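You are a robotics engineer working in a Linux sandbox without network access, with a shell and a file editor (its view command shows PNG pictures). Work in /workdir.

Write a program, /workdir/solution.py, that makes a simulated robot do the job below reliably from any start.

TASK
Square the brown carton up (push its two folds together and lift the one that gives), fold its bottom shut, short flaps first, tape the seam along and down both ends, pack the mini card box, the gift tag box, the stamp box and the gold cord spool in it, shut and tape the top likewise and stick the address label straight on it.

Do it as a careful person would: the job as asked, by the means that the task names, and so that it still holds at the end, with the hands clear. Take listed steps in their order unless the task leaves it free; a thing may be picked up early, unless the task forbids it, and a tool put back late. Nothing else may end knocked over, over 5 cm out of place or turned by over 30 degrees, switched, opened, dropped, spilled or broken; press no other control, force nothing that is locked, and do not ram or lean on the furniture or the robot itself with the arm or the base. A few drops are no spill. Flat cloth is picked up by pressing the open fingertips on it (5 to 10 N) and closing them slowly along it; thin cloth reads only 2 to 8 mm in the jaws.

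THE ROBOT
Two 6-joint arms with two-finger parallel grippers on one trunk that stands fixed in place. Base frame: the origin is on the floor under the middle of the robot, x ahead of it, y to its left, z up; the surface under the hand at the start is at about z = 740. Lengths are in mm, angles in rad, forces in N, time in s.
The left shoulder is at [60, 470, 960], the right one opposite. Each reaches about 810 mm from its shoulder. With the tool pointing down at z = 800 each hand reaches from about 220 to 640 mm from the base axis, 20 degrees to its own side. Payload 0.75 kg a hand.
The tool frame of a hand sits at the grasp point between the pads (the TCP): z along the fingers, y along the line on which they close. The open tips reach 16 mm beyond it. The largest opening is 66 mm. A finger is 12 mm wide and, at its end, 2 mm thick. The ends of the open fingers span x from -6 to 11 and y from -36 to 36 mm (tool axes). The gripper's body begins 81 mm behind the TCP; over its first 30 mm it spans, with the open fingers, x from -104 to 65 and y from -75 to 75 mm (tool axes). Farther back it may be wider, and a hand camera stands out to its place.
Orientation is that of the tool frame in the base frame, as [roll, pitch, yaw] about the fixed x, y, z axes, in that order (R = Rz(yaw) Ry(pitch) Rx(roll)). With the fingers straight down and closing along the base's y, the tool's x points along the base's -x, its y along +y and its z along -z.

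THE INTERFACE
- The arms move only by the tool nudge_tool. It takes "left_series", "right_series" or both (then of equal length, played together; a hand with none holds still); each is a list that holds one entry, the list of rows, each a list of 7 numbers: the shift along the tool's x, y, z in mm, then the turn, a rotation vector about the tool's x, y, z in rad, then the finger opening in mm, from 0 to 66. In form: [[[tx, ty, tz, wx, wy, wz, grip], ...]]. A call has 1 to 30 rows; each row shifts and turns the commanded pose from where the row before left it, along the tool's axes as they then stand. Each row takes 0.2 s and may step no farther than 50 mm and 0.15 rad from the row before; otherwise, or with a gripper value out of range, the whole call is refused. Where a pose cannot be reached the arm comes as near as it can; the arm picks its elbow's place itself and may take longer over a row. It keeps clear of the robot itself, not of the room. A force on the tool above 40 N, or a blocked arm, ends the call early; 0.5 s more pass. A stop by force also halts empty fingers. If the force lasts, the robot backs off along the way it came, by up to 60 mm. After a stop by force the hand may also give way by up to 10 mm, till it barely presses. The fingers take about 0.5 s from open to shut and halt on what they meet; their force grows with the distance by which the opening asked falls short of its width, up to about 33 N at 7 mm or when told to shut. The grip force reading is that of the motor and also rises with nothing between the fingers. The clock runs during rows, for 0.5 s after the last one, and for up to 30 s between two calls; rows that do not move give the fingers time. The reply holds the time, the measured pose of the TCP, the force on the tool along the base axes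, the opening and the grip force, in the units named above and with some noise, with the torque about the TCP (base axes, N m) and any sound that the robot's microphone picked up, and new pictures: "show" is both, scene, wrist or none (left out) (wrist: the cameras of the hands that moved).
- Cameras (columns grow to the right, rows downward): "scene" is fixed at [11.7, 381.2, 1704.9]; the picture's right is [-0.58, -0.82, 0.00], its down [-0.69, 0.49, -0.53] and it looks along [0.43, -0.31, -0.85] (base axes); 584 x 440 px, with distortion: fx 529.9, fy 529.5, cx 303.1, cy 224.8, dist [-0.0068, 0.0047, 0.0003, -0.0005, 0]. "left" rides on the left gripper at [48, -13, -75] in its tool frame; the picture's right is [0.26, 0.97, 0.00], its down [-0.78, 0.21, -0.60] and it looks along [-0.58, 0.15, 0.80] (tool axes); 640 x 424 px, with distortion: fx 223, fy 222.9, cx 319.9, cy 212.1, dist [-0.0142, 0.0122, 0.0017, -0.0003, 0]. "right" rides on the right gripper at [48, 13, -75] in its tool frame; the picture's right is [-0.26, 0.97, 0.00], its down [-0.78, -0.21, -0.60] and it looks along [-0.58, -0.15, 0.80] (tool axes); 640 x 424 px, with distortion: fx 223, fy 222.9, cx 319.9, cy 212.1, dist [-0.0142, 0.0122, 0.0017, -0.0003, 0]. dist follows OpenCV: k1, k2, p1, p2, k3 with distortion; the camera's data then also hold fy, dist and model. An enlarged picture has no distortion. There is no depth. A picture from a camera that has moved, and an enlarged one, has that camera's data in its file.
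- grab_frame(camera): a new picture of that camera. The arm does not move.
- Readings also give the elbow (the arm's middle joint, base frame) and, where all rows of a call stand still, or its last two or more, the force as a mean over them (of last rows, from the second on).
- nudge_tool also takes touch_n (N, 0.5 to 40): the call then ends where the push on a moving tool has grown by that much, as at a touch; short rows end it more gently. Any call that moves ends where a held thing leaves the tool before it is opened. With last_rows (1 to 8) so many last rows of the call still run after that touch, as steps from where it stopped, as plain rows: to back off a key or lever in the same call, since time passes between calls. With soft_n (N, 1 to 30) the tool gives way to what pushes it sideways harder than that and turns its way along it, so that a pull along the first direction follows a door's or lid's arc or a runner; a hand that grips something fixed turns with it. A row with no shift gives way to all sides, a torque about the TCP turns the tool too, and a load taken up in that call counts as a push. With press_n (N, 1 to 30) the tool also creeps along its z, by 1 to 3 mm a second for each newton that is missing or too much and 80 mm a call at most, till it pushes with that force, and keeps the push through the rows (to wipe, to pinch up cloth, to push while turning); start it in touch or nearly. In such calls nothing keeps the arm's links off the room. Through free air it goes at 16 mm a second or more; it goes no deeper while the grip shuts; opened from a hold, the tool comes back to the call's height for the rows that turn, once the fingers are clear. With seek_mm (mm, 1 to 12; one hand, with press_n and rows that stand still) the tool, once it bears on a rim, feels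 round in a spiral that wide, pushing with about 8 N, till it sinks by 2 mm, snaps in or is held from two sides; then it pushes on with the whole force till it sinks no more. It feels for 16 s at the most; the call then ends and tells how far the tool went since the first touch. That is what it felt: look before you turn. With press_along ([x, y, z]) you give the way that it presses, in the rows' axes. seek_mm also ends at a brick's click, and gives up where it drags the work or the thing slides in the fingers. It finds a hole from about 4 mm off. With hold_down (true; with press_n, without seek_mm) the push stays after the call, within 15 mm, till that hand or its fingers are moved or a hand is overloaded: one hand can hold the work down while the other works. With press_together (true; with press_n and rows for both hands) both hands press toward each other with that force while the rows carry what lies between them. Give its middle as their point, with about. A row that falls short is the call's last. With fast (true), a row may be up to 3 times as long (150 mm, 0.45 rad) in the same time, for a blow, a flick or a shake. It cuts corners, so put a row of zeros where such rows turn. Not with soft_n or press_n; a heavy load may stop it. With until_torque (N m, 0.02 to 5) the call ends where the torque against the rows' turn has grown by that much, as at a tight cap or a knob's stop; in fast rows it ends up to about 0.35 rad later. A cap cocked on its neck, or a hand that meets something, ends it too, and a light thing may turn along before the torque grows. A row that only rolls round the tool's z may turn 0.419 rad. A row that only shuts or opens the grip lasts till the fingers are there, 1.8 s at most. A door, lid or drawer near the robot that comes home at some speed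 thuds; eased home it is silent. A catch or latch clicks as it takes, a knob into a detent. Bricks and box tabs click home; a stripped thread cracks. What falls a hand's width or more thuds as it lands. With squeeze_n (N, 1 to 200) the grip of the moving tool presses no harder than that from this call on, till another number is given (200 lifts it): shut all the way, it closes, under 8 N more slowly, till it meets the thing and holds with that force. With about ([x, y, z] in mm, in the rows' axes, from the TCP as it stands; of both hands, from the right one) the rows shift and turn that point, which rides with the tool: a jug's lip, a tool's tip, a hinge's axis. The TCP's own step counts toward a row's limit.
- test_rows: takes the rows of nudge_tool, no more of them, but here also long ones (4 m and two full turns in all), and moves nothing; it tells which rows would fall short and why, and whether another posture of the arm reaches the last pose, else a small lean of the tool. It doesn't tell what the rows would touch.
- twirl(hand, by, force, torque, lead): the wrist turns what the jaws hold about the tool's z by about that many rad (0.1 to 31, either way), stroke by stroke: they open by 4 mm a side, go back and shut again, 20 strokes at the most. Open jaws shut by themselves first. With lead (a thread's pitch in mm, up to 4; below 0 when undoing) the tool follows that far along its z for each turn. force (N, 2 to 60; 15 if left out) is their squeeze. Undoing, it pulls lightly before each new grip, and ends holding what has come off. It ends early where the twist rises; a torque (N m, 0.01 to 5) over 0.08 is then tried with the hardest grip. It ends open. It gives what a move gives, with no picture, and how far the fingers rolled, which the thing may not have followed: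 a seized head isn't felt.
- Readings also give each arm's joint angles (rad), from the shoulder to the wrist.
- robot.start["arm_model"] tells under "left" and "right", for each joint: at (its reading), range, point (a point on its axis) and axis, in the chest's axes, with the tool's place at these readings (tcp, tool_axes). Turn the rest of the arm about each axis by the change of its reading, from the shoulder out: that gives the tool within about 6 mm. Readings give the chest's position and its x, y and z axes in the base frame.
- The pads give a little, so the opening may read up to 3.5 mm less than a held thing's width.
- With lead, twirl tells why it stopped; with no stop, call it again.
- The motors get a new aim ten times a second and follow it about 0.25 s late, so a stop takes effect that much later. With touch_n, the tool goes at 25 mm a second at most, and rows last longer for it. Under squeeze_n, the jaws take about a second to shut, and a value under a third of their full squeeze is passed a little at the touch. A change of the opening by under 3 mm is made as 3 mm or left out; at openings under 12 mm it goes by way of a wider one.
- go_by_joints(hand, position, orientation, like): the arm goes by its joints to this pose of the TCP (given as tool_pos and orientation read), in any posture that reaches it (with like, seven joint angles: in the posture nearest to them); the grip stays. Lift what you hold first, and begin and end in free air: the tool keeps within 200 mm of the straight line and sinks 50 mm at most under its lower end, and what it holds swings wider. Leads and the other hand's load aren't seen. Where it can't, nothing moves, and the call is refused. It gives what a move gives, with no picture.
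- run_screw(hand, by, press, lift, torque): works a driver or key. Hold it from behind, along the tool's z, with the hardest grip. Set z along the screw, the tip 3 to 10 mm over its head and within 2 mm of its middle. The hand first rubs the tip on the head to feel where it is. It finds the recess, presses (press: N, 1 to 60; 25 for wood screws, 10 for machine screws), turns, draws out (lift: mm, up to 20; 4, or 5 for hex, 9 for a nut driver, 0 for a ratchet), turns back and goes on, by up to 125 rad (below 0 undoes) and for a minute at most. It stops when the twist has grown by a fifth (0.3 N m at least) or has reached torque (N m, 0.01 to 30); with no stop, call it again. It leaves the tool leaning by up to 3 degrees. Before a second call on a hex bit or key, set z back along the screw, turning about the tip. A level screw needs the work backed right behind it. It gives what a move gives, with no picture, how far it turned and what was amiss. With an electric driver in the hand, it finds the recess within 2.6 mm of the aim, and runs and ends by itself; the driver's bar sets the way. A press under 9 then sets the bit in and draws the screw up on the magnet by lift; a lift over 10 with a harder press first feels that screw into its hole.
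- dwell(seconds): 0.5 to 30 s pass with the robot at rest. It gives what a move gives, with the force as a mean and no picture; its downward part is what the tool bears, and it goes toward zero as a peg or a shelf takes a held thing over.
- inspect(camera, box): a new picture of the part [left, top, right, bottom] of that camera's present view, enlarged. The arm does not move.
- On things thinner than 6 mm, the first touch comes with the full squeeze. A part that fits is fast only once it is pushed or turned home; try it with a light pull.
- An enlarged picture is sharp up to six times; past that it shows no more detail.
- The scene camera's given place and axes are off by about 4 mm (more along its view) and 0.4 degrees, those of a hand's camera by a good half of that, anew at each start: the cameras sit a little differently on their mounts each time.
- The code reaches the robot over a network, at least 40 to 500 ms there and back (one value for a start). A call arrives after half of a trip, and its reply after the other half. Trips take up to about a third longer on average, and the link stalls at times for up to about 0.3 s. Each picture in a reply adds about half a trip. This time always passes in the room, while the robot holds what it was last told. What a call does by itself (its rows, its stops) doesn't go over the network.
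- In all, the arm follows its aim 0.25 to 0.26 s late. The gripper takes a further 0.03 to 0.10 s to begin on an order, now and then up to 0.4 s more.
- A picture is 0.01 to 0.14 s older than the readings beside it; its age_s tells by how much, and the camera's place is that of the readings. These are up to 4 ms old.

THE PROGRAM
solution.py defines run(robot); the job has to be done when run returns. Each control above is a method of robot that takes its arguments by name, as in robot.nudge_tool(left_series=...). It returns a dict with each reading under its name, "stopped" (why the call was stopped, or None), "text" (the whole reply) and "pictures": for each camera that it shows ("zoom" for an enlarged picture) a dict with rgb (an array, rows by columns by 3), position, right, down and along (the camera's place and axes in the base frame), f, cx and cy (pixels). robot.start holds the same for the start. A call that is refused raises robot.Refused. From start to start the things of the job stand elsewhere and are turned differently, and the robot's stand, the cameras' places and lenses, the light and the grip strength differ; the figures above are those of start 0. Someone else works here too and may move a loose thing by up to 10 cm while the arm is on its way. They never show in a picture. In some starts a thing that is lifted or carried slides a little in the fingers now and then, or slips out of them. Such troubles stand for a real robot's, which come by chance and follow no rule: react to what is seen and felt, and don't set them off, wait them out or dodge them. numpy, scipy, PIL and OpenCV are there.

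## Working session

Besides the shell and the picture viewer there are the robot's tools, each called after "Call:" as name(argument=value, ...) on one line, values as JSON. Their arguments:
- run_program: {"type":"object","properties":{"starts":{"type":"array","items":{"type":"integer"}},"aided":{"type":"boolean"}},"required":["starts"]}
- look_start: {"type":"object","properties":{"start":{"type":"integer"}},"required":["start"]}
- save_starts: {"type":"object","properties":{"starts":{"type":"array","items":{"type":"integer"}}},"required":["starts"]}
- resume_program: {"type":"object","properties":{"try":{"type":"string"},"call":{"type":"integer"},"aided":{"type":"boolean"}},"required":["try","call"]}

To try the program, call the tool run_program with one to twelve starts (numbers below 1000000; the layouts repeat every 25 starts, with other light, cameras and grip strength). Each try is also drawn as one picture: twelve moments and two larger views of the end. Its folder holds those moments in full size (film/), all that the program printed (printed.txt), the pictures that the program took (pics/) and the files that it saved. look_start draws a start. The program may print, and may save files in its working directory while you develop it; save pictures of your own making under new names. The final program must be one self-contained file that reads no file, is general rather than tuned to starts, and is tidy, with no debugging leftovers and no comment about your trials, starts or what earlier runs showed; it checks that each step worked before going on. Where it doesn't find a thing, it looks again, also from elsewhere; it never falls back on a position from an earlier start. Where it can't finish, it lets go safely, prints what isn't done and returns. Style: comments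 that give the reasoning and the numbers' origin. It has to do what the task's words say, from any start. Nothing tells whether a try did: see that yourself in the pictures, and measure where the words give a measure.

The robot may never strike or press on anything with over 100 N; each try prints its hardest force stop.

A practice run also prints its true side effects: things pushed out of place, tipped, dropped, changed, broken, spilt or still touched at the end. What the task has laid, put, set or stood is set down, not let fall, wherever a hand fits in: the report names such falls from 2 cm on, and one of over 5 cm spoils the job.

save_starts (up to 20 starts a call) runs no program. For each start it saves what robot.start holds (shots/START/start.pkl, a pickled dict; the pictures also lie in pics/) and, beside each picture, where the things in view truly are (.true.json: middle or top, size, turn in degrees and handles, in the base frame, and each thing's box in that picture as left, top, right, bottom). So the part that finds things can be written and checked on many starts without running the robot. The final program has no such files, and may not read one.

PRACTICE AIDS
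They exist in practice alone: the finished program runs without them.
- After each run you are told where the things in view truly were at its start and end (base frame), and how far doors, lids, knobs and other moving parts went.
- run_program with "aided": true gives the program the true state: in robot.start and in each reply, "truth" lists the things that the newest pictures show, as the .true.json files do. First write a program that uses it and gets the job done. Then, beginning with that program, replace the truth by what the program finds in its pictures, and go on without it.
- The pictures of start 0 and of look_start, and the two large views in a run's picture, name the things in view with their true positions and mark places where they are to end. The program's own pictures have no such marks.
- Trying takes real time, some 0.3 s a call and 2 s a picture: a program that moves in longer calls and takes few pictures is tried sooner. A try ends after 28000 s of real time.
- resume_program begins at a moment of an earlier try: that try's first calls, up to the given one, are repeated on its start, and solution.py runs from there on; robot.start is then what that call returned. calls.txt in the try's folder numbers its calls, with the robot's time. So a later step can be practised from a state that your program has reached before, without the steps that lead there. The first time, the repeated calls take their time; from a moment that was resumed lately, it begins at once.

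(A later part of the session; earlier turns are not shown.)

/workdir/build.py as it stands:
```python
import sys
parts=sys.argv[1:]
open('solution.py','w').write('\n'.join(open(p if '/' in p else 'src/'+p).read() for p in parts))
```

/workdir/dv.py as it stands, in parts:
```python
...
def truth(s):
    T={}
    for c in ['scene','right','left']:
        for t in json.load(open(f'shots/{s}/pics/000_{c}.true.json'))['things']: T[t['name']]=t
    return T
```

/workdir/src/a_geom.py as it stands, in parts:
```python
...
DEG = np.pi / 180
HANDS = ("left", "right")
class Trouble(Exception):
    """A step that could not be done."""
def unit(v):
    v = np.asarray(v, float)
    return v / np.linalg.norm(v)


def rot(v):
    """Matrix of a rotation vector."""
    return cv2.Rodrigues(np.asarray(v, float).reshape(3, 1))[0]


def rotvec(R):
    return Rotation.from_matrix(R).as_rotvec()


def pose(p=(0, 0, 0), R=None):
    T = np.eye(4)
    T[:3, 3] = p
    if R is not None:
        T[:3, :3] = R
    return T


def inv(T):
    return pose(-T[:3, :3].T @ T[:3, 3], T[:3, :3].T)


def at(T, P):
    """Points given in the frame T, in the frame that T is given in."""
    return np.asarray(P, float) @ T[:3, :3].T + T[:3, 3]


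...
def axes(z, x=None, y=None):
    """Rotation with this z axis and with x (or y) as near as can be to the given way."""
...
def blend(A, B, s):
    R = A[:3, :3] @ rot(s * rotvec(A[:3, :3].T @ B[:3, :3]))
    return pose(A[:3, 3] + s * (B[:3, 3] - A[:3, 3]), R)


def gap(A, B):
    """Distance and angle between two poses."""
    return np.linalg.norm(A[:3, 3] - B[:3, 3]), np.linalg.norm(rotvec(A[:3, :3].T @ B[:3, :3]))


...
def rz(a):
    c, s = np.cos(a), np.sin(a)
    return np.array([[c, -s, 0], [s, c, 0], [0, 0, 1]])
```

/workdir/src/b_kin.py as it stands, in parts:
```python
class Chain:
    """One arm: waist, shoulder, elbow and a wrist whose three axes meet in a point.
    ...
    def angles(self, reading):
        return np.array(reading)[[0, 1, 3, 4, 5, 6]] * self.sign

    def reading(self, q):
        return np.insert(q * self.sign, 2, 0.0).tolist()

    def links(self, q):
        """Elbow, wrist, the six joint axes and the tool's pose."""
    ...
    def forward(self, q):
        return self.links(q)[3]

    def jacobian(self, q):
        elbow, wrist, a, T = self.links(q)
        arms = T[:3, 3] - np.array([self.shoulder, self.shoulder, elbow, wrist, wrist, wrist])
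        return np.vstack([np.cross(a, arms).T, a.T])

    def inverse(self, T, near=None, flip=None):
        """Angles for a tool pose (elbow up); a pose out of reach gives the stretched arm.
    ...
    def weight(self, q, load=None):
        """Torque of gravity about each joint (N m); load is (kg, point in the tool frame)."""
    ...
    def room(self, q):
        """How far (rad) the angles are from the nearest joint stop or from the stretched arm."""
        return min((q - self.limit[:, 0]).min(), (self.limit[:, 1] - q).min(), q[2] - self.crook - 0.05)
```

```bash
cd /workdir; cat > src/c_rig.py <<'EOF'

# ---------------------------------------------------------------------------
# Pictures and motion.
# ---------------------------------------------------------------------------
TABLE = 740.0
ROW_S = 0.2
OPEN = 66.0
# The soft joints yield to torque (rad per N m) and trail their command by their friction (rad).
JOINT_GIVE = np.array([0.13, 0.13, 0.12, 0.9, 0.7, 2.0]) * DEG
JOINT_DRAG = np.array([0.27, 0.6, 0.48, 0.12, 0.13, 0.28]) * DEG


def camera_pose(picture):
    u, _, vt = np.linalg.svd(np.column_stack([picture["right"], picture["down"], picture["along"]]))
    return pose(picture["position"], u @ vt)


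class View:
    """A picture without distortion and the pose of its camera (x right, y down, z along)."""

    def __init__(self, picture, T, name):
        self.T, self.name = T, name
        self.f, self.centre = float(picture["f"]), np.array([picture["cx"], picture["cy"]], float)
        self.rgb = np.ascontiguousarray(picture["rgb"])
        if picture.get("dist") is not None:
            K = np.array([[self.f, 0, self.centre[0]], [0, picture["fy"], self.centre[1]], [0, 0, 1]])
            even = K.copy()
            even[1, 1] = self.f
            self.rgb = cv2.undistort(self.rgb, K, np.array(picture["dist"], float), None, even)
        self.size = np.array(self.rgb.shape[1::-1])

    @property
    def eye(self):
        return self.T[:3, 3]

    def project(self, P):
        Q = (np.asarray(P, float) - self.eye) @ self.T[:3, :3]
        return self.f * Q[..., :2] / np.maximum(Q[..., 2:], 1.0) + self.centre

    def rays(self, uv):
        xy = (np.asarray(uv, float) - self.centre) / self.f
        d = np.concatenate([xy, np.ones_like(xy[..., :1])], -1) @ self.T[:3, :3].T
        return d / np.linalg.norm(d, axis=-1, keepdims=True)

    def hit(self, uv, height):
        """Where the rays of these pixels cross a level plane."""
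        d = self.rays(uv)
        return self.eye + d * ((height - self.eye[2]) / np.minimum(d[..., 2:], -1e-3))

    def holds(self, uv, margin=2):
        return ((uv >= margin) & (uv <= self.size - 1 - margin)).all(-1)


def sample(image, uv):
    """Values of an image at pixel places of any array shape."""
    flat = np.clip(uv, -9, 9999).astype(np.float32).reshape(-1, 2)
    n = len(flat)
    grid = np.concatenate([flat, np.zeros((-n % 512, 2), np.float32)]).reshape(-1, 512, 2)
    values = cv2.remap(image, grid, None, cv2.INTER_LINEAR)
    return values.reshape(-1, *image.shape[2:])[:n].reshape(uv.shape[:-1] + image.shape[2:])


class Arm:
    """What is known of one arm. `aim` is where the tool should truly be, `command` what the robot holds."""

    def __init__(self, name, start):
        self.name = name
        self.chain = Chain(start["arm_model"][name], np.array(start["chest position"]))
        self.offset = np.zeros(6)       # true minus read joint angles, from the calibration
        self.mount = np.eye(4)          # the camera's true pose in its stated pose
        self.load = None
        self.grip = OPEN
        self.read(start)
        self.resume()

    def read(self, reply):
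        key = self.name + "_"
        self.read_pose = pose(reply[key + "tool_pos"], Rotation.from_euler("xyz", reply[key + "orientation"]).as_matrix())
        self.read_q = self.chain.angles(reply[key + "joint angles"])
        self.force = np.array(reply[key + "ft_force"])
        self.width = reply[key + "gripper_width"]

    def resume(self):
        """Go on from where the arm stands, as the robot does after a stop."""
        self.aim_q = self.q
        self.command = self.read_pose
        self.drag = np.zeros(6)
        self.bias = np.zeros(6)

    @property
    def q(self):
        return self.read_q + self.offset

    @property
    def now(self):
        return self.chain.forward(self.q)

    @property
    def aim(self):
        return self.chain.forward(self.aim_q)

    def order(self, q):
        """The pose to command so that the joints truly come to q, in spite of sag and friction."""
        self.drag = np.clip(self.drag + 4 * (q - self.aim_q), -JOINT_DRAG, JOINT_DRAG)
        self.bias = self.bias * np.exp(-np.abs(q - self.aim_q).max())
        self.aim_q = q
        return self.chain.forward(q - self.offset - JOINT_GIVE * self.chain.weight(q, self.load) + self.drag + self.bias)

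    def row(self, q):
        step = inv(self.command) @ self.order(q)
        shift, turn = step[:3, 3], rotvec(step[:3, :3])
        cut = min(1.0, 49.0 / (np.linalg.norm(shift) + 1e-9), 0.147 / (np.linalg.norm(turn) + 1e-9))
        shift, turn = np.round(shift * cut, 1), np.round(turn * cut, 3)
        self.command = self.command @ pose(shift, rot(turn))
        return shift.tolist() + turn.tolist() + [float(self.grip)]


class Rig:
    """The robot, moved and seen in true coordinates."""

    def __init__(self, robot):
        self.robot = robot
        self.arms = {h: Arm(h, robot.start) for h in HANDS}
        self.left, self.right = self.arms["left"], self.arms["right"]
        self.lenses = {c: {k: v for k, v in p.items() if k != "rgb"} | {"size": p["rgb"].shape[1::-1]}
                       for c, p in robot.start["pictures"].items()}
        self.scene_pose = camera_pose(self.lenses["scene"])
        for h, arm in self.arms.items():
            arm.camera = inv(arm.read_pose) @ camera_pose(self.lenses[h])

    def call(self, control, **arguments):
        reply = getattr(self.robot, control)(**arguments)
        for h, arm in self.arms.items():
            if h + "_tool_pos" in reply:
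                arm.read(reply)
        return reply

    def camera(self, name):
        if name == "scene":
            return self.scene_pose
        arm = self.arms[name]
        return arm.now @ arm.camera @ arm.mount

    def look(self, name, points=None, margin=1.15):
        """A picture; with points, enlarged (6 times at most) so that it just shows them."""
        T, lens = self.camera(name), self.lenses[name]
        if points is not None:
            Q = at(inv(T), points).reshape(-1, 3)
            uv = lens["f"] * Q[:, :2] / np.maximum(Q[:, 2:], 1.0) + [lens["cx"], lens["cy"]]
            size = np.array(lens["size"], float)
            low, high = np.clip(uv.min(0), 0, size), np.clip(uv.max(0), 0, size)
            half = size / 2 * np.clip(((high - low) / size).max() * margin, 1 / 6, 1)
            if half[0] < 0.45 * size[0]:
                middle = np.clip((low + high) / 2, half, size - half)
                box = np.round(np.r_[middle - half, middle + half]).astype(int).tolist()
                return View(self.call("inspect", camera=name, box=box)["pictures"]["zoom"], T, name)
        return View(self.call("grab_frame", camera=name)["pictures"][name], T, name)

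    def play(self, joints, **options):
        """Run the arms through these true joint angles, one row each. Tells whether all rows ran."""
        count = len(next(iter(joints.values())))
        for first in range(0, count, 30):
            series = {h + "_series": [[self.arms[h].row(q) for q in qs[first:first + 30]]] for h, qs in joints.items()}
            stopped = self.call("nudge_tool", **series, **options)["stopped"]
            if stopped:
                print("stopped:", stopped)
                for h in joints:
                    self.arms[h].resume()
                return False
        return True

    def move(self, speed=150.0, spin=0.6, rest=0, squeeze=None, **paths):
        """Straight moves through the given poses; both hands pass their poses at the same moments."""
        paths = {h: [self.arms[h].aim] + (list(p) if isinstance(p, list) else [p]) for h, p in paths.items()}
        legs = max(len(p) for p in paths.values())
        paths = {h: p + p[-1:] * (legs - len(p)) for h, p in paths.items()}
        steps = np.array([[gap(a, b) for a, b in zip(p, p[1:])] for p in paths.values()]).max(0)
        clock = np.r_[0, np.cumsum(np.maximum((steps / [speed, spin]).max(1), 1e-3))]
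        # Every corner of a long leg gets a row of its own; short legs are run through.
        marks = [0.0]
        for a, b in zip(clock, clock[1:]):
            if b - marks[-1] > 0.6 * ROW_S or b == clock[-1]:
                marks += np.linspace(marks[-1], b, int(np.ceil((b - marks[-1]) / ROW_S - 0.05)) + 1 or 2)[1:].tolist() or [b]
        joints = {}
        for h, path in paths.items():
            chain, q, joints[h] = self.arms[h].chain, self.arms[h].aim_q, []
            for t in marks[1:] + marks[-1:] * rest:
                k = min(np.searchsorted(clock, t - 1e-9) - 1, legs - 2)
                q = chain.inverse(blend(path[k], path[k + 1], (t - clock[k]) / (clock[k + 1] - clock[k])), q)
                joints[h].append(q)
        return self.play(joints, **({} if squeeze is None else {"squeeze_n": squeeze}))

    def swing(self, pace=0.45, **goals):
        """Move in joint space (rad/s) to these true joint angles, the wrist posture staying the same."""
        counts = []
        for h, q in goals.items():
            arm = self.arms[h]
            poses = [arm.chain.forward(k) for k in np.linspace(arm.aim_q, q, 9)]
            far, turn = np.array([gap(a, b) for a, b in zip(poses, poses[1:])]).max(0) * 8
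            counts.append(max(np.abs(q - arm.aim_q).max() / (2 * pace * ROW_S), far / (100 * pace), turn / (0.3 * pace)))
        n = int(np.ceil(max(counts))) + 1
        return self.play({h: list(np.linspace(self.arms[h].aim_q, q, n + 1)[1:]) + [q] for h, q in goals.items()})

    def jump(self, hand, q):
        """Let the robot plan the way to these true joint angles; this may change the wrist posture."""
        arm = self.arms[hand]
        arm.bias = np.zeros(6)
        T = arm.order(q)
        try:
            reply = self.call("go_by_joints", hand=hand, position=T[:3, 3].tolist(), like=arm.chain.reading(q - arm.offset),
                              orientation=Rotation.from_matrix(T[:3, :3]).as_euler("xyz").tolist())
        except self.robot.Refused as refusal:
            reply = {"stopped": str(refusal)}
        if reply["stopped"]:
            print("stopped:", reply["stopped"])
            arm.resume()
            return False
        arm.command = T
        arm.aim_q = arm.chain.inverse(arm.aim, arm.q)
        return True

    def settle(self, *hands, tolerance=1.2, tries=3):
        """In free air, trim the commands till the tools stand at their aims."""
        for _ in range(tries):
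            late = [self.arms[h] for h in hands if gap(self.arms[h].now, self.arms[h].aim) @ np.array([1, 100]) > tolerance + 0.5]
            if not late:
                return
            for arm in late:
                error = arm.aim_q - arm.q
                error[np.abs(error) < 0.0012] = 0
                arm.bias = arm.bias + 0.8 * error
                arm.drag = np.where(error == 0, arm.drag, np.sign(error) * JOINT_DRAG)
            self.play({arm.name: [arm.aim_q] * 3 for arm in late})

    def fingers(self, squeeze=None, rows=4, **widths):
        for h, width in widths.items():
            self.arms[h].grip = width
        self.play({h: [self.arms[h].aim_q] * rows for h in widths}, **({} if squeeze is None else {"squeeze_n": squeeze}))

EOF
cat > design.py <<'EOF'
import pickle
exec(open('src/a_geom.py').read()); exec(open('src/b_kin.py').read()); exec(open('src/c_rig.py').read())
np.set_printoptions(linewidth=200,suppress=True,precision=2)
S=pickle.load(open('shots/0/start.pkl','rb')); arm=Arm('left',S); cam=inv(arm.read_pose)@camera_pose(S['pictures']['left']); ch=arm.chain
def survey_pose(eye,L,pitch,roll):
    # direction in tool through which the leaflet is seen
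    d=cam[:3,:3]@unit([-0.03,np.tan(pitch),1]); A=axes(d,x=X); B=axes(L-eye,x=-Z)@rz(roll)
    R=B@A.T; return pose(eye-R@cam[:3,3],R)
rng=np.random.default_rng(0); C=[]
Ls=[np.array([x,y,870.]) for x in (740,870) for y in (-100,100)]
while len(C)<500:
    eye=np.array([rng.uniform(250,480),rng.uniform(130,450),rng.uniform(950,1250)]).round(-1); pitch=rng.choice([10,-30]); roll=round(rng.uniform(-100,100),-1)
    ok=True
    for L in Ls:
        T=survey_pose(eye,L,pitch*DEG,roll*DEG); q=ch.inverse(T,flip=False); w=ch.links(q)[1]
        body=at(T,[[x,y,z] for x in(-110,70) for y in(-75,75) for z in (-81,-130)]+[[0,0,16]])
        ok&=ch.room(q)>0.2 and q[4]>0.4 and abs(q[3])<1.5 and body[:,2].min()>880 and body[:,1].min()>40 and body[:,0].max()<570 and w[0]>170 and w[2]>930 and np.hypot(*(w-ch.shoulder)[:2])>220
    if ok: C.append((eye,pitch,roll))
L=np.array([810,0,870.]); pts=L+np.array([[-60,y,-120] for y in(-180,0,180)]+[[60,y,120] for y in(-180,0,180)])
def info(c):
    T=survey_pose(c[0],L,c[1]*DEG,c[2]*DEG); q=ch.inverse(T,flip=False)
    def f(x):
        Cm=ch.forward(q+x[:6])@cam@pose(x[6:9],rot(x[9:12])); Lp=pose(L+x[12:15],rot(x[15:18])*(1+x[18])); Q=np.linalg.inv(Lp)@Cm
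        R=Q[:3,:3]/np.cbrt(np.linalg.det(Q[:3,:3])); return Q[:3,3],R
    p0,R0=f(np.zeros(19)); J=[]
    for i in range(19):
        x=np.zeros(19); x[i]=1e-4; p,R=f(x); J.append(np.r_[(p-p0)/0.8,rotvec(R@R0.T)/(0.1*DEG)]/1e-4)
    J=np.array(J).T; return J.T@J
I=[info(c) for c in C]
sig=np.r_[np.array([1.5,1.5,1.5,4,3,4])*DEG,[2]*3,[.005]*3,[3]*3,[.01]*3,.01]
work=[ch.inverse(pose([x,y,800],axes(unit([a,b,-1]),x=-X)),flip=False) for x in(380,500) for y in(100,350) for a,b in((0,0),(.3,-.8))]
Jw=[ch.jacobian(q) for q in work]
def score(H):
    cov=np.linalg.inv(H+np.diag(1/sig**2))[:6,:6]; return np.sqrt(np.mean([np.trace(J[:3]@cov@J[:3].T)+100**2*np.trace(J[3:]@cov@J[3:].T) for J in Jw]))
for n in (5,6,7):
    sel=list(range(n))
    for it in range(3):
        for k in range(n):
            H=sum(I[i] for j,i in enumerate(sel) if j!=k); sel[k]=int(np.argmin([score(H+i) for i in I]))
    print(n,score(sum(I[i] for i in sel)))
    for i in sel: c=C[i]; print('  ',c,ch.inverse(survey_pose(c[0],L,c[1]*DEG,c[2]*DEG),flip=False))
EOF
OMP_NUM_THREADS=1 python3 design.py
```

```text
5 1.9468986960889958
   (array([ 320.,  450., 1150.]), np.int64(-30), -80.0) [ 0.42 -0.35  2.15 -1.21  1.23  0.23]
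   (array([ 280.,  130., 1070.]), np.int64(-30), -10.0) [-1.13 -0.06  1.96  1.23  0.8  -1.77]
   (array([ 370.,  260., 1230.]), np.int64(10), 10.0) [-0.54  0.24  0.91 -0.1   1.84  0.09]
   (array([ 460.,  440., 1240.]), np.int64(-30), 90.0) [ 0.01 -0.2   1.6  -0.73  1.04  2.56]
   (array([ 290.,  310., 1130.]), np.int64(10), 90.0) [-1.04 -0.21  2.05  1.12  1.3   0.16]
6 1.9148715580700189
   (array([ 280.,  130., 1070.]), np.int64(-30), -10.0) [-1.13 -0.06  1.96  1.23  0.8  -1.77]
   (array([ 320.,  450., 1150.]), np.int64(-30), -80.0) [ 0.42 -0.35  2.15 -1.21  1.23  0.23]
   (array([ 420.,  210., 1240.]), np.int64(-30), 10.0) [-0.64  0.21  0.93  0.12  1.25  0.03]
   (array([ 250.,  430., 1240.]), np.int64(10), -70.0) [ 0.35 -0.37  1.93 -1.21  1.87 -0.02]
   (array([ 300.,  260., 1190.]), np.int64(-30), 70.0) [-1.01 -0.33  1.85  0.76  0.87  0.35]
   (array([ 410.,  370., 1190.]), np.int64(-30), 100.0) [-0.33 -0.37  1.98 -0.49  0.55  2.38]
7 1.8702551382023447
   (array([ 250.,  430., 1240.]), np.int64(10), -70.0) [ 0.35 -0.37  1.93 -1.21  1.87 -0.02]
   (array([ 270.,  180., 1120.]), np.int64(-30), -40.0) [-0.99 -0.33  2.1   0.98  0.62 -1.93]
   (array([ 430.,  260., 1230.]), np.int64(10), 70.0) [-0.74  0.33  0.91  0.65  1.65  0.83]
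   (array([ 320.,  450., 1150.]), np.int64(-30), -80.0) [ 0.42 -0.35  2.15 -1.21  1.23  0.23]
   (array([ 290.,  310., 1130.]), np.int64(10), 90.0) [-1.04 -0.21  2.05  1.12  1.3   0.16]
   (array([ 460.,  440., 1240.]), np.int64(-30), 90.0) [ 0.01 -0.2   1.6  -0.73  1.04  2.56]
   (array([ 370.,  160., 1170.]), np.int64(10), -10.0) [-0.64  0.27  1.11 -0.26  1.42 -0.39]
```

```bash
cd /workdir; cat > src/d_cal.py <<'EOF'

# ---------------------------------------------------------------------------
# Calibration. The joint readings are off by constant angles and every camera sits a little off its stated
# place. The leaflet is rich in corners and stands still, so all cameras look at it, the hands from six
# postures each, and the errors are those that make all rays to the same corner meet.
# ---------------------------------------------------------------------------
LEAFLET_MIDDLE_Z = TABLE + 130      # it leans back about 25 degrees behind the work place
LEAFLET_LEAN = 25 * DEG
# Camera place, row of the picture that sees the leaflet (degrees below its middle) and roll of the view,
# for the left hand; the right one mirrors them. They spread all six joint angles widely.
SURVEY = [((320, 450, 1150), -30, -80), ((250, 430, 1240), 10, -70), ((280, 130, 1070), -30, -10),
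          ((420, 210, 1240), -30, 10), ((300, 260, 1190), -30, 70), ((410, 370, 1190), -30, 100)]


def gaze(arm, eye, target, row, roll):
    """Tool pose that puts its camera at `eye` and sees `target` at the given row angle, clear of the fingers."""
    seen = arm.camera[:3, :3] @ unit([-0.03 * arm.chain.side, np.tan(row), 1])
    R = axes(np.asarray(target, float) - eye, x=-Z) @ rz(roll) @ axes(seen, x=X).T
    return pose(eye - R @ arm.camera[:3, 3], R)


def find_leaflet(view):
    """Middle of the dark print on white that stands behind the work place."""
    rgb = view.rgb.astype(np.float32)
    grey = rgb.mean(-1)
    paper = cv2.morphologyEx(rgb, cv2.MORPH_CLOSE, np.ones((5, 5)))
    white = (paper[..., 2] > 0.68 * paper[..., 0]) & (paper.mean(-1) > np.median(grey))
    rows, columns = np.nonzero(white & (grey < 0.85 * paper.mean(-1)))
    P = view.hit(np.c_[columns, rows], LEAFLET_MIDDLE_Z)
    P = P[(P[:, 0] > 600) & (P[:, 0] < 1050) & (np.abs(P[:, 1]) < 400)]
    if len(P) < 30:
        return np.array([800.0, 0.0, LEAFLET_MIDDLE_Z])
    return np.median(P, 0)


def leaflet_tracks(views, middle):
    """Pixels of the same leaflet corners in many views: arrays of corner number, view number and pixel."""
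    u, v = np.meshgrid(np.arange(-330, 330, 0.8), np.arange(-260, 260, 0.8))
    plane = middle - u[..., None] * Y - v[..., None] * np.array([np.sin(LEAFLET_LEAN), 0, np.cos(LEAFLET_LEAN)])
    sift = cv2.SIFT_create(2500, contrastThreshold=0.02)
    maps, flats, keys = [], [], []
    for view in views:
        # Drawn onto the leaflet's rough plane, all views look alike whatever their slant.
        maps.append(view.project(plane).astype(np.float32))
        grey = sample(cv2.cvtColor(view.rgb, cv2.COLOR_RGB2GRAY), maps[-1]).astype(np.float32)
        flats.append(np.clip(grey * 220 / max(np.percentile(grey, 97), 20), 0, 255).astype(np.uint8))
        mask = cv2.erode(view.holds(maps[-1]).astype(np.uint8), np.ones((9, 9))) * (cv2.blur(flats[-1], (21, 21)) > 60)
        points, codes = sift.detectAndCompute(flats[-1], mask.astype(np.uint8))
        keys.append((np.array([p.pt for p in points], np.float32), codes))

    def link(a, b):
        if min(len(keys[a][0]), len(keys[b][0])) < 20:
            return None, []
        pairs = cv2.BFMatcher().knnMatch(keys[a][1], keys[b][1], k=2)
        i, j = np.array([(m.queryIdx, m.trainIdx) for m, n in pairs if m.distance < 0.8 * n.distance], int).reshape(-1, 2).T
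        H, good = cv2.findHomography(keys[a][0][i], keys[b][0][j], cv2.RANSAC, 2.5) if len(i) > 12 else (None, None)
        return (H, keys[a][0][i[good.ravel() > 0]]) if H is not None and good.sum() >= 15 else (None, [])

    def detail(image):
        image = image.astype(np.float32)
        wide = cv2.GaussianBlur(image, (0, 0), 7)
        return np.clip(128 + 200 * (cv2.GaussianBlur(image, (0, 0), 1.0) - wide) / (wide + 25), 0, 255).astype(np.uint8)

    richest = np.argsort([-len(k[0]) * (view.name != "scene") for k, view in zip(keys, views)])[:3]
    links = max(([link(a, b) for b in range(len(views))] for a in richest),
                key=lambda found: sum(np.sqrt(len(p)) for _, p in found) - np.sqrt(max(len(p) for _, p in found)))
    first = int(np.argmax([len(p) for _, p in links]))
    shared = np.concatenate([p for k, (_, p) in enumerate(links) if k != first and len(p)] or [np.zeros((0, 2))])
    if len(shared) < 60:
        raise Trouble("the cameras found too little in common to calibrate the arms")
    mask = np.zeros(u.shape, np.uint8)
    mask[tuple(shared[:, ::-1].astype(int).T)] = 1
    base = detail(flats[first])
    corners = cv2.goodFeaturesToTrack(base, 160, 0.02, 14, mask=cv2.dilate(mask, np.ones((17, 17))), blockSize=9)
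    tracks = []
    for k, (H, _) in enumerate(links):
        if H is None:
            continue
        over = detail(cv2.warpPerspective(flats[k], H, u.shape[::-1], flags=cv2.INTER_LINEAR | cv2.WARP_INVERSE_MAP))
        moved, found, _ = cv2.calcOpticalFlowPyrLK(base, over, corners, None, winSize=(25, 25), maxLevel=1)
        places = sample(maps[k], cv2.perspectiveTransform(moved, H)[:, 0])
        for n, (a, b) in enumerate(zip(corners[:, 0], moved[:, 0])):
            patches = [cv2.getRectSubPix(image, (25, 25), tuple(map(float, p))) for image, p in ((base, a), (over, b))]
            if found[n] and np.linalg.norm(a - b) < 8 and cv2.matchTemplate(*patches, cv2.TM_CCOEFF_NORMED)[0, 0] > 0.8:
                tracks.append((n, k, *places[n]))
    tracks = np.array(tracks)
    tracks = tracks[np.bincount(tracks[:, 0].astype(int))[tracks[:, 0].astype(int)] >= 4]
    return np.unique(tracks[:, 0], return_inverse=True)[1], tracks[:, 1].astype(int), tracks[:, 2:]


def adjust(rig, views, angles, tracks):
    """Bundle adjustment: sets joint offsets and camera mounts, and returns the corners and the rays' miss (mm)."""
    corner, seen_in, pixels = tracks
    local = np.zeros((len(corner), 3))
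    for k, view in enumerate(views):
        local[seen_in == k] = view.rays(pixels[seen_in == k]) @ view.T[:3, :3]
    stated = camera_pose(rig.lenses["scene"])
    # Expected size of each error, from the robot's description; then a small error of each single view,
    # for the arm's flex. A view counts as much as some 20 corners, since its corners err together.
    one_arm = np.r_[np.array([1.5, 1.2, 1.2, 4, 3, 4]) * DEG, [2.0] * 3, [0.25 * DEG] * 3]
    spread = np.r_[one_arm, one_arm, 3, 3, 5, [0.4 * DEG] * 3, np.tile([0.06 * DEG] * 3, len(views))]
    weight = np.sqrt(20 / np.maximum(np.bincount(seen_in), 20))[seen_in] / 0.15

    def misses(x):
        x = x * spread
        cameras = []
        for view, q, wobble in zip(views, angles, x[30:].reshape(-1, 3)):
            if view.name == "scene":
                T = stated @ pose(x[24:27], rot(x[27:30]))
            else:
                arm, e = rig.arms[view.name], x[12 * HANDS.index(view.name):]
                T = arm.chain.forward(q + e[:6]) @ arm.camera @ pose(e[6:9], rot(e[9:12])) @ pose(R=rot(wobble))
            cameras.append(T)
        cameras = np.array(cameras)[seen_in]
        d, eye = np.einsum("nij,nj->ni", cameras[:, :3, :3], local), cameras[:, :3, 3]
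        across = np.eye(3) - d[:, :, None] * d[:, None, :]
        A, b = np.zeros((corner.max() + 1, 3, 3)), np.zeros((corner.max() + 1, 3))
        np.add.at(A, corner, across * trust[:, None, None])
        np.add.at(b, corner, np.einsum("nij,nj->ni", across, eye) * trust[:, None])
        points = np.linalg.solve(A + 1e-9 * np.eye(3), b[..., None])[..., 0]
        return np.einsum("nij,nj->ni", across, points[corner] - eye), points

    x, trust = np.zeros(len(spread)), np.ones(len(corner))
    for _ in range(4):
        x = least_squares(lambda x: np.r_[(misses(x)[0] * (weight * np.sqrt(trust))[:, None]).ravel(), x], x,
                          method="lm", max_nfev=5 * len(x)).x
        miss = np.linalg.norm(misses(x)[0], axis=1)
        trust = 1 / (1 + (miss / (2.5 * np.median(miss))) ** 4)
    points = misses(x)[1]
    x = x * spread
    for k, h in enumerate(HANDS):
        arm, e = rig.arms[h], x[12 * k:]
        arm.aim_q = arm.aim_q + e[:6] - arm.offset
        arm.offset, arm.mount = e[:6], pose(e[6:9], rot(e[9:12]))
    rig.scene_pose = stated @ pose(x[24:27], rot(x[27:30]))
    return points, np.median(miss)


def calibrate(rig):
    """Returns points of the leaflet."""
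    middle = find_leaflet(rig.look("scene"))
    outline = middle + np.array([[s * 65, t * 220, s * 140] for s in (-1, 1) for t in (-1, 1)])
    views, angles = [], []
    for number, (eye, row, roll) in enumerate(SURVEY):
        goals = {}
        for h, arm in rig.arms.items():
            side = arm.chain.side
            T = gaze(arm, np.array(eye) * [1, side, 1], middle, row * DEG, side * roll * DEG)
            goals[h] = arm.chain.inverse(T, flip=False)
        rig.swing(**goals)
        rig.call("dwell", seconds=0.6)      # a picture is older than its readings, so the arms must be at rest
        for h in HANDS + ("scene",) * (number in (0, 2)):
            views.append(rig.look(h, outline, margin=1.0))
            angles.append(rig.arms[h].read_q if h != "scene" else None)
    tracks = leaflet_tracks(views, middle)
    counts = np.bincount(tracks[1], minlength=len(views))
    points, miss = adjust(rig, views, angles, tracks)
    DEBUG(dict(views=views, angles=angles, middle=middle, counts=counts, miss=miss, points=points))
    for h in HANDS:
        if sum(n >= 15 for n, view in zip(counts, views) if view.name == h) < 4 or miss > 1.0:
            raise Trouble("the %s arm could not be calibrated" % h)
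    return points

EOF
cat > src/x_dev.py <<'EOF'

import pickle, os, sys, json, traceback, time as _time
np.set_printoptions(linewidth=200, suppress=True, precision=2)
_dbg = []
def DEBUG(d): _dbg.append(d)
class Spy:
    """Counts calls and keeps the newest truth."""
    def __init__(self, robot, n=0):
        self._r, self.n, self.start, self.Refused, self.truth, self.log = robot, n, robot.start, robot.Refused, {}, []
        self._take(robot.start)
    def _take(self, r):
        self.last = r
        if 'time_s' in r: self.t = r['time_s']
        if r.get('pictures'):
            self.fresh = {t['name']: t for t in r.get('truth') or []}
            self.truth.update(self.fresh)
    def __getattr__(self, name):
        f = getattr(self._r, name)
        def g(**kw):
            r = f(**kw); self.n += 1; self._take(r)
            extra = [l for l in r['text'].split('\n') if not l.startswith(('left_', 'right_', 'time_s', 'chest', 'left joints', 'right joints'))]
            if name == 'nudge_tool' and extra: print('   [call %d] %s' % (self.n, ' | '.join(extra)[:300]))
            return r
        return g
def dump(obj):
    if isinstance(obj, (Rig, Arm, Chain, View)) or type(obj).__name__ in ('Job', 'Carton', 'Gun'):
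        return ('#obj', type(obj).__name__, {k: dump(v) for k, v in obj.__dict__.items() if k not in ('robot', 'left', 'right')})
    if isinstance(obj, dict): return {k: dump(v) for k, v in obj.items()}
    if isinstance(obj, list): return [dump(v) for v in obj]
    return obj
def undump(d):
    if isinstance(d, tuple) and len(d) == 3 and isinstance(d[0], str) and d[0] == '#obj':
        o = object.__new__(globals()[d[1]]); o.__dict__.update(undump(d[2]))
        if d[1] == 'Rig': o.left, o.right = o.arms['left'], o.arms['right']
        return o
    if isinstance(d, dict): return {k: undump(v) for k, v in d.items()}
    if isinstance(d, list): return [undump(v) for v in d]
    return d
EOF
cat > src/x_main.py <<'EOF'
def run(robot):
    rig=Rig(Spy(robot)); t0=_time.process_time()
    try: pts=calibrate(rig)
    finally: pickle.dump(dump(dict(dbg=_dbg,rig=rig)),open('cal.pkl','wb'))
    d=_dbg[-1]; print('cpu',_time.process_time()-t0,d['middle'],d['counts'],d['miss'],pts.mean(0))
    for h in HANDS: a=rig.arms[h]; print(h,a.offset/DEG,a.mount[:3,3],rotvec(a.mount[:3,:3])/DEG)
    down=axes(-Z,x=-X)
    rig.swing(**{h:rig.arms[h].chain.inverse(pose([330,rig.arms[h].chain.side*330,1000],down),flip=False) for h in HANDS})
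    for k in range(2):
        for h in HANDS: a=rig.arms[h]; print(h,a.now[:3,3]-a.aim[:3,3],(a.q-a.aim_q)/DEG)
        rig.settle(*HANDS)
    V=[rig.look(c) for c in ('scene','left','right')]
    V.append(View(rig.call('inspect',camera='left',box=[240,40,400,146])['pictures']['zoom'],rig.camera('left'),'left'))
    pickle.dump(dump(dict(V=V,truth=rig.robot.truth)),open('views.pkl','wb'))
EOF
python3 build.py a_geom.py b_kin.py c_rig.py d_cal.py x_dev.py x_main.py
```

```text
(no output)
```

Call:
run_program(starts=[10,4], aided=true)

```text
start 10: the program ran to its end; ended at 47 s after 33 calls; force stops 0; side effects: none; picture: runs/007_start10/film.png
truly, at the start (base frame, mm): brown carton middle [498.0, 40.0, 742.0], turned -90.0 degrees; mini card box middle [588.0, 295.0, 761.0], turned -88.0 degrees; brown carton inside top [453.0, 40.0, 823.0], turned -90.0 degrees; gift tag box middle [498.0, 290.0, 758.0], turned -93.0 degrees; stamp box middle [410.0, 338.0, 759.0], turned -86.0 degrees; gold cord spool middle [410.0, 243.0, 761.0], turned 90.0 degrees; address label middle [447.0, -495.0, 815.0], turned -90.0 degrees; goods tray middle [498.0, 295.0, 745.0], turned -90.0 degrees; brown carton back bottom flap middle [407.0, -120.0, 751.0], turned to 0.0 degrees (shut 90.0, open 0.0); brown carton right bottom flap middle [411.0, -150.0, 745.0], turned to -0.0 degrees (shut 90.0, open 0.0); brown carton front bottom flap middle [407.0, 40.0, 742.0], turned to 0.0 degrees (shut 90.0, open 0.0); brown carton left bottom flap middle [411.0, 70.0, 748.0], turned to 0.0 degrees (shut 90.0, open 0.0); brown carton back wall middle [498.0, -120.0, 751.0], turned to 178.0 degrees (shut 90.0, open 0.0); brown carton right wall middle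 [498.0, -150.0, 745.0], turned to 2.0 degrees (shut 90.0, open 0.0); brown carton left wall middle [498.0, 70.0, 748.0], turned to 2.0 degrees (shut 90.0, open 0.0); brown carton back top flap middle [589.0, -120.0, 751.0], turned to 0.0 degrees (shut 90.0, open 0.0)
truly, at the end (base frame, mm): brown carton middle [498.0, 40.0, 742.0], turned -90.0 degrees; mini card box middle [588.0, 295.0, 761.0], turned -88.0 degrees; brown carton inside top [453.0, 40.0, 823.0], turned -90.0 degrees; gift tag box middle [498.0, 290.0, 758.0], turned -93.0 degrees; stamp box middle [410.0, 338.0, 759.0], turned -86.0 degrees; gold cord spool middle [410.0, 243.0, 761.0], turned 90.0 degrees; address label middle [447.0, -495.0, 815.0], turned -90.0 degrees; goods tray middle [498.0, 295.0, 745.0], turned -90.0 degrees; label feeder middle [473.0, -495.0, 777.0], turned -90.0 degrees; red tape gun middle [523.0, -345.0, 769.0], turned 0.0 degrees; brown carton right bottom flap middle [411.0, -150.0, 745.0], turned to -0.0 degrees (shut 90.0, open 0.0); brown carton back bottom flap middle [407.0, -120.0, 751.0], turned to 0.0 degrees (shut 90.0, open 0.0); brown carton right wall middle [498.0, -150.0, 745.0], turned to 2.0 degrees (shut 90.0, open 0.0); brown carton back wall middle [498.0, -120.0, 751.0], turned to 178.0 degrees (shut 90.0, open 0.0); brown carton left bottom flap middle [411.0, 70.0, 748.0], turned to 0.0 degrees (shut 90.0, open 0.0); brown carton front bottom flap middle [407.0, 40.0, 742.0], turned to 0.0 degrees (shut 90.0, open 0.0)
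truly, parts that move: brown carton back bottom flap turns from 90 (shut) to 0 (open) degrees: 0 at the start, 0 to 0 on the way, 0 at the end; brown carton right bottom flap turns from 90 (shut) to 0 (open) degrees: -0 at the start, -0 to -0 on the way, -0 at the end; brown carton front bottom flap turns from 90 (shut) to 0 (open) degrees: 0 at the start, 0 to 0 on the way, 0 at the end; brown carton left bottom flap turns from 90 (shut) to 0 (open) degrees: 0 at the start, 0 to 0 on the way, 0 at the end; brown carton back wall turns from 90 (shut) to 0 (open) degrees: 178 at the start, 178 to 178 on the way, 178 at the end; brown carton right wall turns from 90 (shut) to 0 (open) degrees: 2 at the start, 2 to 2 on the way, 2 at the end; brown carton left wall turns from 90 (shut) to 0 (open) degrees: 2 at the start, 2 to 2 on the way, 2 at the end; brown carton back top flap turns from 90 (shut) to 0 (open) degrees: 0 at the start, 0 to 0 on the way, 0 at the end
cpu 10.983046273 [957.33  23.32 870.  ] [136 159 158 149 159 146 152 158 150 124 150 125 142 154] 0.06792120486675748 [892.41 -16.6  895.03]
left [ 1.56  0.02  0.4  -3.59 -0.13 -0.67] [ 0.02  0.31 -0.77] [ 0.29 -0.04 -0.03]
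right [ 1.77  0.48  0.05 -3.64 -2.98 -0.17] [ 1.62 -0.13 -0.74] [-0.23 -0.18 -0.16]
left [ 2.5  -1.49  5.96] [-0.15 -0.53 -0.6   0.19 -0.15 -0.1 ]
right [0.83 0.13 3.93] [-0.36 -0.73 -0.01  0.48 -0.37 -0.24]
left [-0.5   0.08 -0.32] [-0.15 -0.13  0.2   0.19 -0.15  0.02]
right [ 0.82 -0.16  0.57] [-0.19 -0.1  -0.01  0.14 -0.2  -0.24]

start 4: the program ran to its end; ended at 64 s after 36 calls; force stops 0; side effects: none; picture: runs/007_start4/film.png
truly, at the start (base frame, mm): brown carton middle [364.0, 157.0, 742.0], turned -82.0 degrees; mini card box middle [487.0, 445.0, 761.0], turned -79.0 degrees; brown carton inside top [320.0, 151.0, 823.0], turned -82.0 degrees; gift tag box middle [399.0, 426.0, 758.0], turned -84.0 degrees; stamp box middle [304.0, 460.0, 759.0], turned -77.0 degrees; gold cord spool middle [319.0, 366.0, 761.0], turned 99.0 degrees; address label middle [357.0, -382.0, 815.0], turned -90.0 degrees; goods tray middle [398.0, 431.0, 745.0], turned -81.0 degrees; brown carton back bottom flap middle [295.0, -14.0, 751.0], turned to 0.0 degrees (shut 90.0, open 0.0); brown carton back wall middle [386.0, -2.0, 751.0], turned to 178.0 degrees (shut 90.0, open 0.0); brown carton front bottom flap middle [274.0, 144.0, 742.0], turned to 0.0 degrees (shut 90.0, open 0.0); brown carton left wall middle [360.0, 187.0, 748.0], turned to 2.0 degrees (shut 90.0, open 0.0); brown carton left bottom flap middle [273.0, 175.0, 748.0], turned to 0.0 degrees (shut 90.0, open 0.0); brown carton left top flap middle [447.0, 199.0, 748.0], turned to 0.0 degrees (shut 90.0, open 0.0); brown carton back top flap middle [476.0, 11.0, 751.0], turned to 0.0 degrees (shut 90.0, open 0.0); brown carton front top flap middle [454.0, 169.0, 742.0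], turned to 0.0 degrees (shut 90.0, open 0.0)
truly, at the end (base frame, mm): brown carton middle [364.0, 157.0, 742.0], turned -82.0 degrees; mini card box middle [487.0, 445.0, 761.0], turned -79.0 degrees; brown carton inside top [320.0, 151.0, 823.0], turned -82.0 degrees; gift tag box middle [399.0, 426.0, 758.0], turned -84.0 degrees; stamp box middle [304.0, 460.0, 759.0], turned -77.0 degrees; gold cord spool middle [319.0, 366.0, 761.0], turned 99.0 degrees; address label middle [357.0, -382.0, 815.0], turned -90.0 degrees; label feeder middle [383.0, -382.0, 777.0], turned -90.0 degrees; goods tray middle [398.0, 431.0, 745.0], turned -81.0 degrees; brown carton left wall middle [360.0, 187.0, 748.0], turned to 2.0 degrees (shut 90.0, open 0.0); brown carton left bottom flap middle [273.0, 175.0, 748.0], turned to 0.0 degrees (shut 90.0, open 0.0); red tape gun middle [411.0, -179.0, 769.0], turned 3.0 degrees; brown carton left top flap middle [447.0, 199.0, 748.0], turned to 0.0 degrees (shut 90.0, open 0.0); brown carton front bottom flap middle [274.0, 144.0, 742.0], turned to 0.0 degrees (shut 90.0, open 0.0); brown carton front top flap middle [454.0, 169.0, 742.0], turned to 0.0 degrees (shut 90.0, open 0.0); brown carton right bottom flap middle [303.0, -43.0, 745.0], turned to -0.0 degrees (shut 90.0, open 0.0)
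truly, parts that move: brown carton back bottom flap turns from 90 (shut) to 0 (open) degrees: 0 at the start, 0 to 0 on the way, 0 at the end; brown carton back wall turns from 90 (shut) to 0 (open) degrees: 178 at the start, 178 to 178 on the way, 178 at the end; brown carton front bottom flap turns from 90 (shut) to 0 (open) degrees: 0 at the start, 0 to 0 on the way, 0 at the end; brown carton left wall turns from 90 (shut) to 0 (open) degrees: 2 at the start, 2 to 2 on the way, 2 at the end; brown carton left bottom flap turns from 90 (shut) to 0 (open) degrees: 0 at the start, 0 to 0 on the way, 0 at the end; brown carton left top flap turns from 90 (shut) to 0 (open) degrees: 0 at the start, 0 to 0 on the way, 0 at the end; brown carton back top flap turns from 90 (shut) to 0 (open) degrees: 0 at the start, 0 to 0 on the way, 0 at the end; brown carton front top flap turns from 90 (shut) to 0 (open) degrees: 0 at the start, 0 to 0 on the way, 0 at the end
cpu 18.769561961 [955.53 127.26 870.  ] [119 107 139 127 110 123 140 139  99 109 121 126 105  94] 0.07679959774907633 [812.36 124.51 922.32]
left [-1.69 -0.01  0.07  4.04 -0.99  5.87] [ 0.29 -3.71  1.41] [0.09 0.27 0.22]
right [ 0.45  0.65 -0.29 -1.71 -0.83 -2.62] [ 0.35  0.09 -2.64] [-0.13  0.11  0.06]
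left [1.06 0.01 4.19] [-0.07 -0.33 -0.48  0.25  0.3  -0.02]
right [-0.26  0.11  3.37] [-0.66 -0.87  0.26  1.1  -0.46 -0.92]
left [0.08 0.23 1.54] [ 0.1  -0.33  0.04 -0.09 -0.11  0.1 ]
right [ 0.27 -0.35  0.8 ] [-0.09  0.1  -0.26  0.01  0.34  0.06]
```

```bash
cd /workdir
cat > off.py <<'EOF'
# offline access to the library
import os
for _p in sorted(os.listdir('/workdir/src')):
    if _p.endswith('.py') and (_p[0]<'x' or _p=='x_dev.py'): exec(compile(open('/workdir/src/'+_p).read(),'/workdir/src/'+_p,'exec'))
def load(p): return undump(pickle.load(open(p,'rb')))
def save(name,ims,cols=3,scale=1):
    H=max(i.shape[0] for i in ims); W=max(i.shape[1] for i in ims)
    ims=[cv2.copyMakeBorder(i,0,H-i.shape[0],0,W-i.shape[1],0) for i in ims]
    while len(ims)%cols: ims.append(np.zeros((H,W,3),np.uint8))
    m=np.vstack([np.hstack(ims[i:i+cols]) for i in range(0,len(ims),cols)])
    if scale!=1: m=cv2.resize(m,None,fx=scale,fy=scale,interpolation=cv2.INTER_AREA if scale<1 else cv2.INTER_CUBIC)
    cv2.imwrite('/workdir/v/'+name+'.png',m[:,:,::-1])
def dots(im,uv,c=(0,255,255),r=1):
    for u in np.reshape(uv,(-1,2)):
        if abs(u).max()<3e3: cv2.circle(im,(int(u[0]*16),int(u[1]*16)),int(r*16),c,-1,cv2.LINE_AA,4)
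EOF
python3 -c "
from off import *
ims=[]
for run in ['007_start10','007_start4']:
    D=load(f'runs/{run}/views.pkl'); T=D['truth']
    c=T['brown carton']; C=pose(c['centre'],rz(c['yaw']*DEG))
    segs=[at(C,[[x0,y0,z0],[x1,y1,z1]]) for x0,y0,z0,x1,y1,z1 in [(-110,-130,5,50,-130,10),(50,130,10,270,130,10),(-110,-130,5,-110,130,5),(270,-130,10,270,130,10),(50,-130,10,50,130,10)]]
    for n in ['mini card box','gift tag box','stamp box']:
        t=T[n]; B=pose(t['centre'],rz(t['yaw']*DEG)); q=at(B,np.array([[1,1,1],[1,-1,1],[-1,-1,1],[-1,1,1]])*t['size']/2); segs+=[[q[i],q[i-1]] for i in range(4)]
    for v in D['V'][:1]+D['V'][3:]+D['V'][2:3]:
        im=v.rgb.copy()
        for A,B in segs: dots(im,v.project(np.linspace(A,B,6)),r=0.8)
        ims.append(im)
    a,b=D['V'][1],D['V'][3]
    uv=np.stack(np.meshgrid(np.arange(640.),np.arange(424.)),-1); w=sample(a.rgb,a.project(b.eye+b.rays(uv)*300))
    print('zoom shift px',cv2.phaseCorrelate(w.mean(-1),cv2.GaussianBlur(b.rgb.mean(-1),(0,0),2),cv2.createHanningWindow((640,424),cv2.CV_64F)),b.f/a.f)
save('a',ims,3)
"
```

```text
Traceback (most recent call last):
  File "<string>", line 16, in <module>
    print('zoom shift px',cv2.phaseCorrelate(w.mean(-1),cv2.GaussianBlur(b.rgb.mean(-1),(0,0),2),cv2.createHanningWindow((640,424),cv2.CV_64F)),b.f/a.f)
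                          ~~~~~~~~~~~~~~~~~~^^^^^^^^^^^^^^^^^^^^^^^^^^^^^^^^^^^^^^^^^^^^^^^^^^^^^^^^^^^^^^^^^^^^^^^^^^^^^^^^^^^^^^^^^^^^^^^^^^^
cv2.error: OpenCV(4.12.0) /io/opencv/modules/imgproc/src/phasecorr.cpp:529: error: (-215:Assertion failed) src1.size == src2.size in function 'phaseCorrelate'
```

View /workdir/v/a.png

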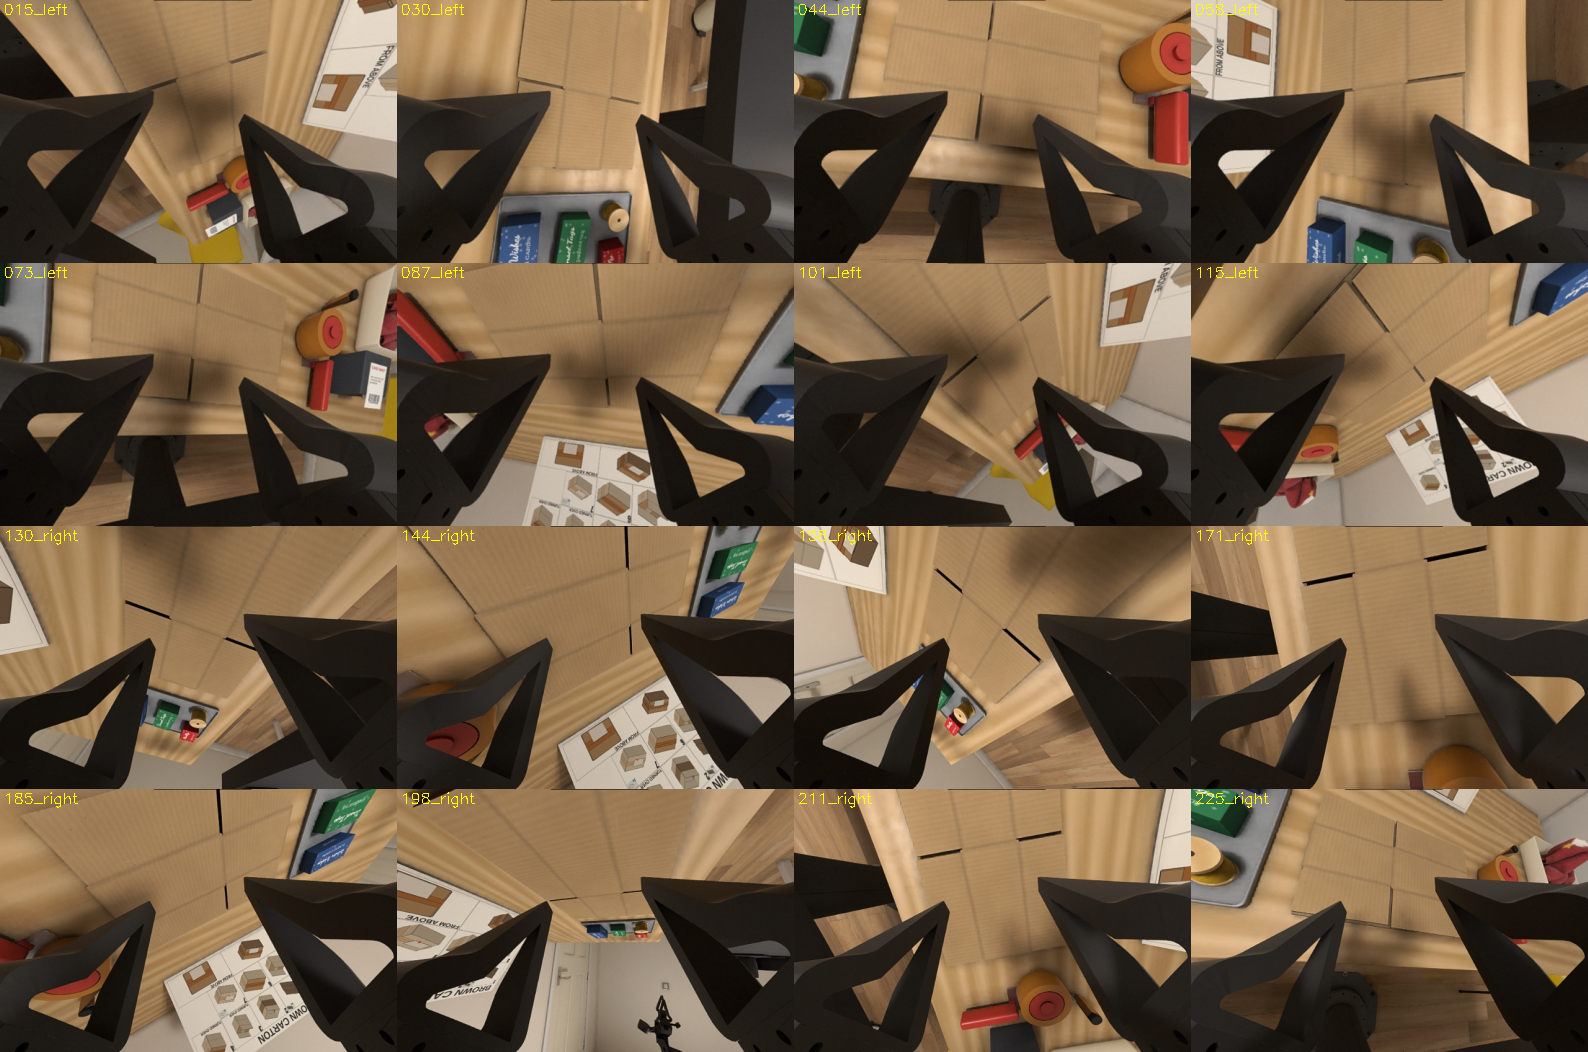

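```bash
cd /workdir; rm v/a.png; python3 -c "
from off import *
ims=[]
for run in ['007_start10','007_start4']:
    D=load(f'runs/{run}/views.pkl'); T=D['truth']
    c=T['brown carton']; C=pose(c['centre'],rz(c['yaw']*DEG))
    segs=[at(C,[[x0,y0,z0],[x1,y1,z1]]) for x0,y0,z0,x1,y1,z1 in [(-110,-130,5,50,-130,10),(50,130,10,270,130,10),(-110,-130,5,-110,130,5),(270,-130,10,270,130,10),(50,-130,10,50,130,10)]]
    for n in ['mini card box','gift tag box','stamp box']:
        t=T[n]; B=pose(t['centre'],rz(t['yaw']*DEG)); q=at(B,np.array([[1,1,1],[1,-1,1],[-1,-1,1],[-1,1,1]])*t['size']/2); segs+=[[q[i],q[i-1]] for i in range(4)]
    for v in D['V'][:1]+D['V'][3:]+D['V'][2:3]:
        im=v.rgb.copy()
        for A,B in segs: dots(im,v.project(np.linspace(A,B,6)),r=1.2)
        ims.append(im)
    a,b=D['V'][1],D['V'][3]
    uv=np.stack(np.meshgrid(np.arange(float(b.size[0])),np.arange(float(b.size[1]))),-1); w=sample(a.rgb,a.project(b.eye+b.rays(uv)*300))
    print('zoom shift px',cv2.findTransformECC(w.mean(-1).astype('f4'),cv2.GaussianBlur(b.rgb.mean(-1),(0,0),2).astype('f4'),np.eye(2,3,dtype='f4'),cv2.MOTION_TRANSLATION),b.f/a.f)
save('a',ims,3,0.85)
"
```

```text
zoom shift px (0.9958100690754653, array([[1.  , 0.  , 1.05],
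       [0.  , 1.  , 1.01]], dtype=float32)) 3.9345291479820625
zoom shift px (0.982299802772339, array([[1.  , 0.  , 1.11],
       [0.  , 1.  , 0.77]], dtype=float32)) 3.9345291479820625
```

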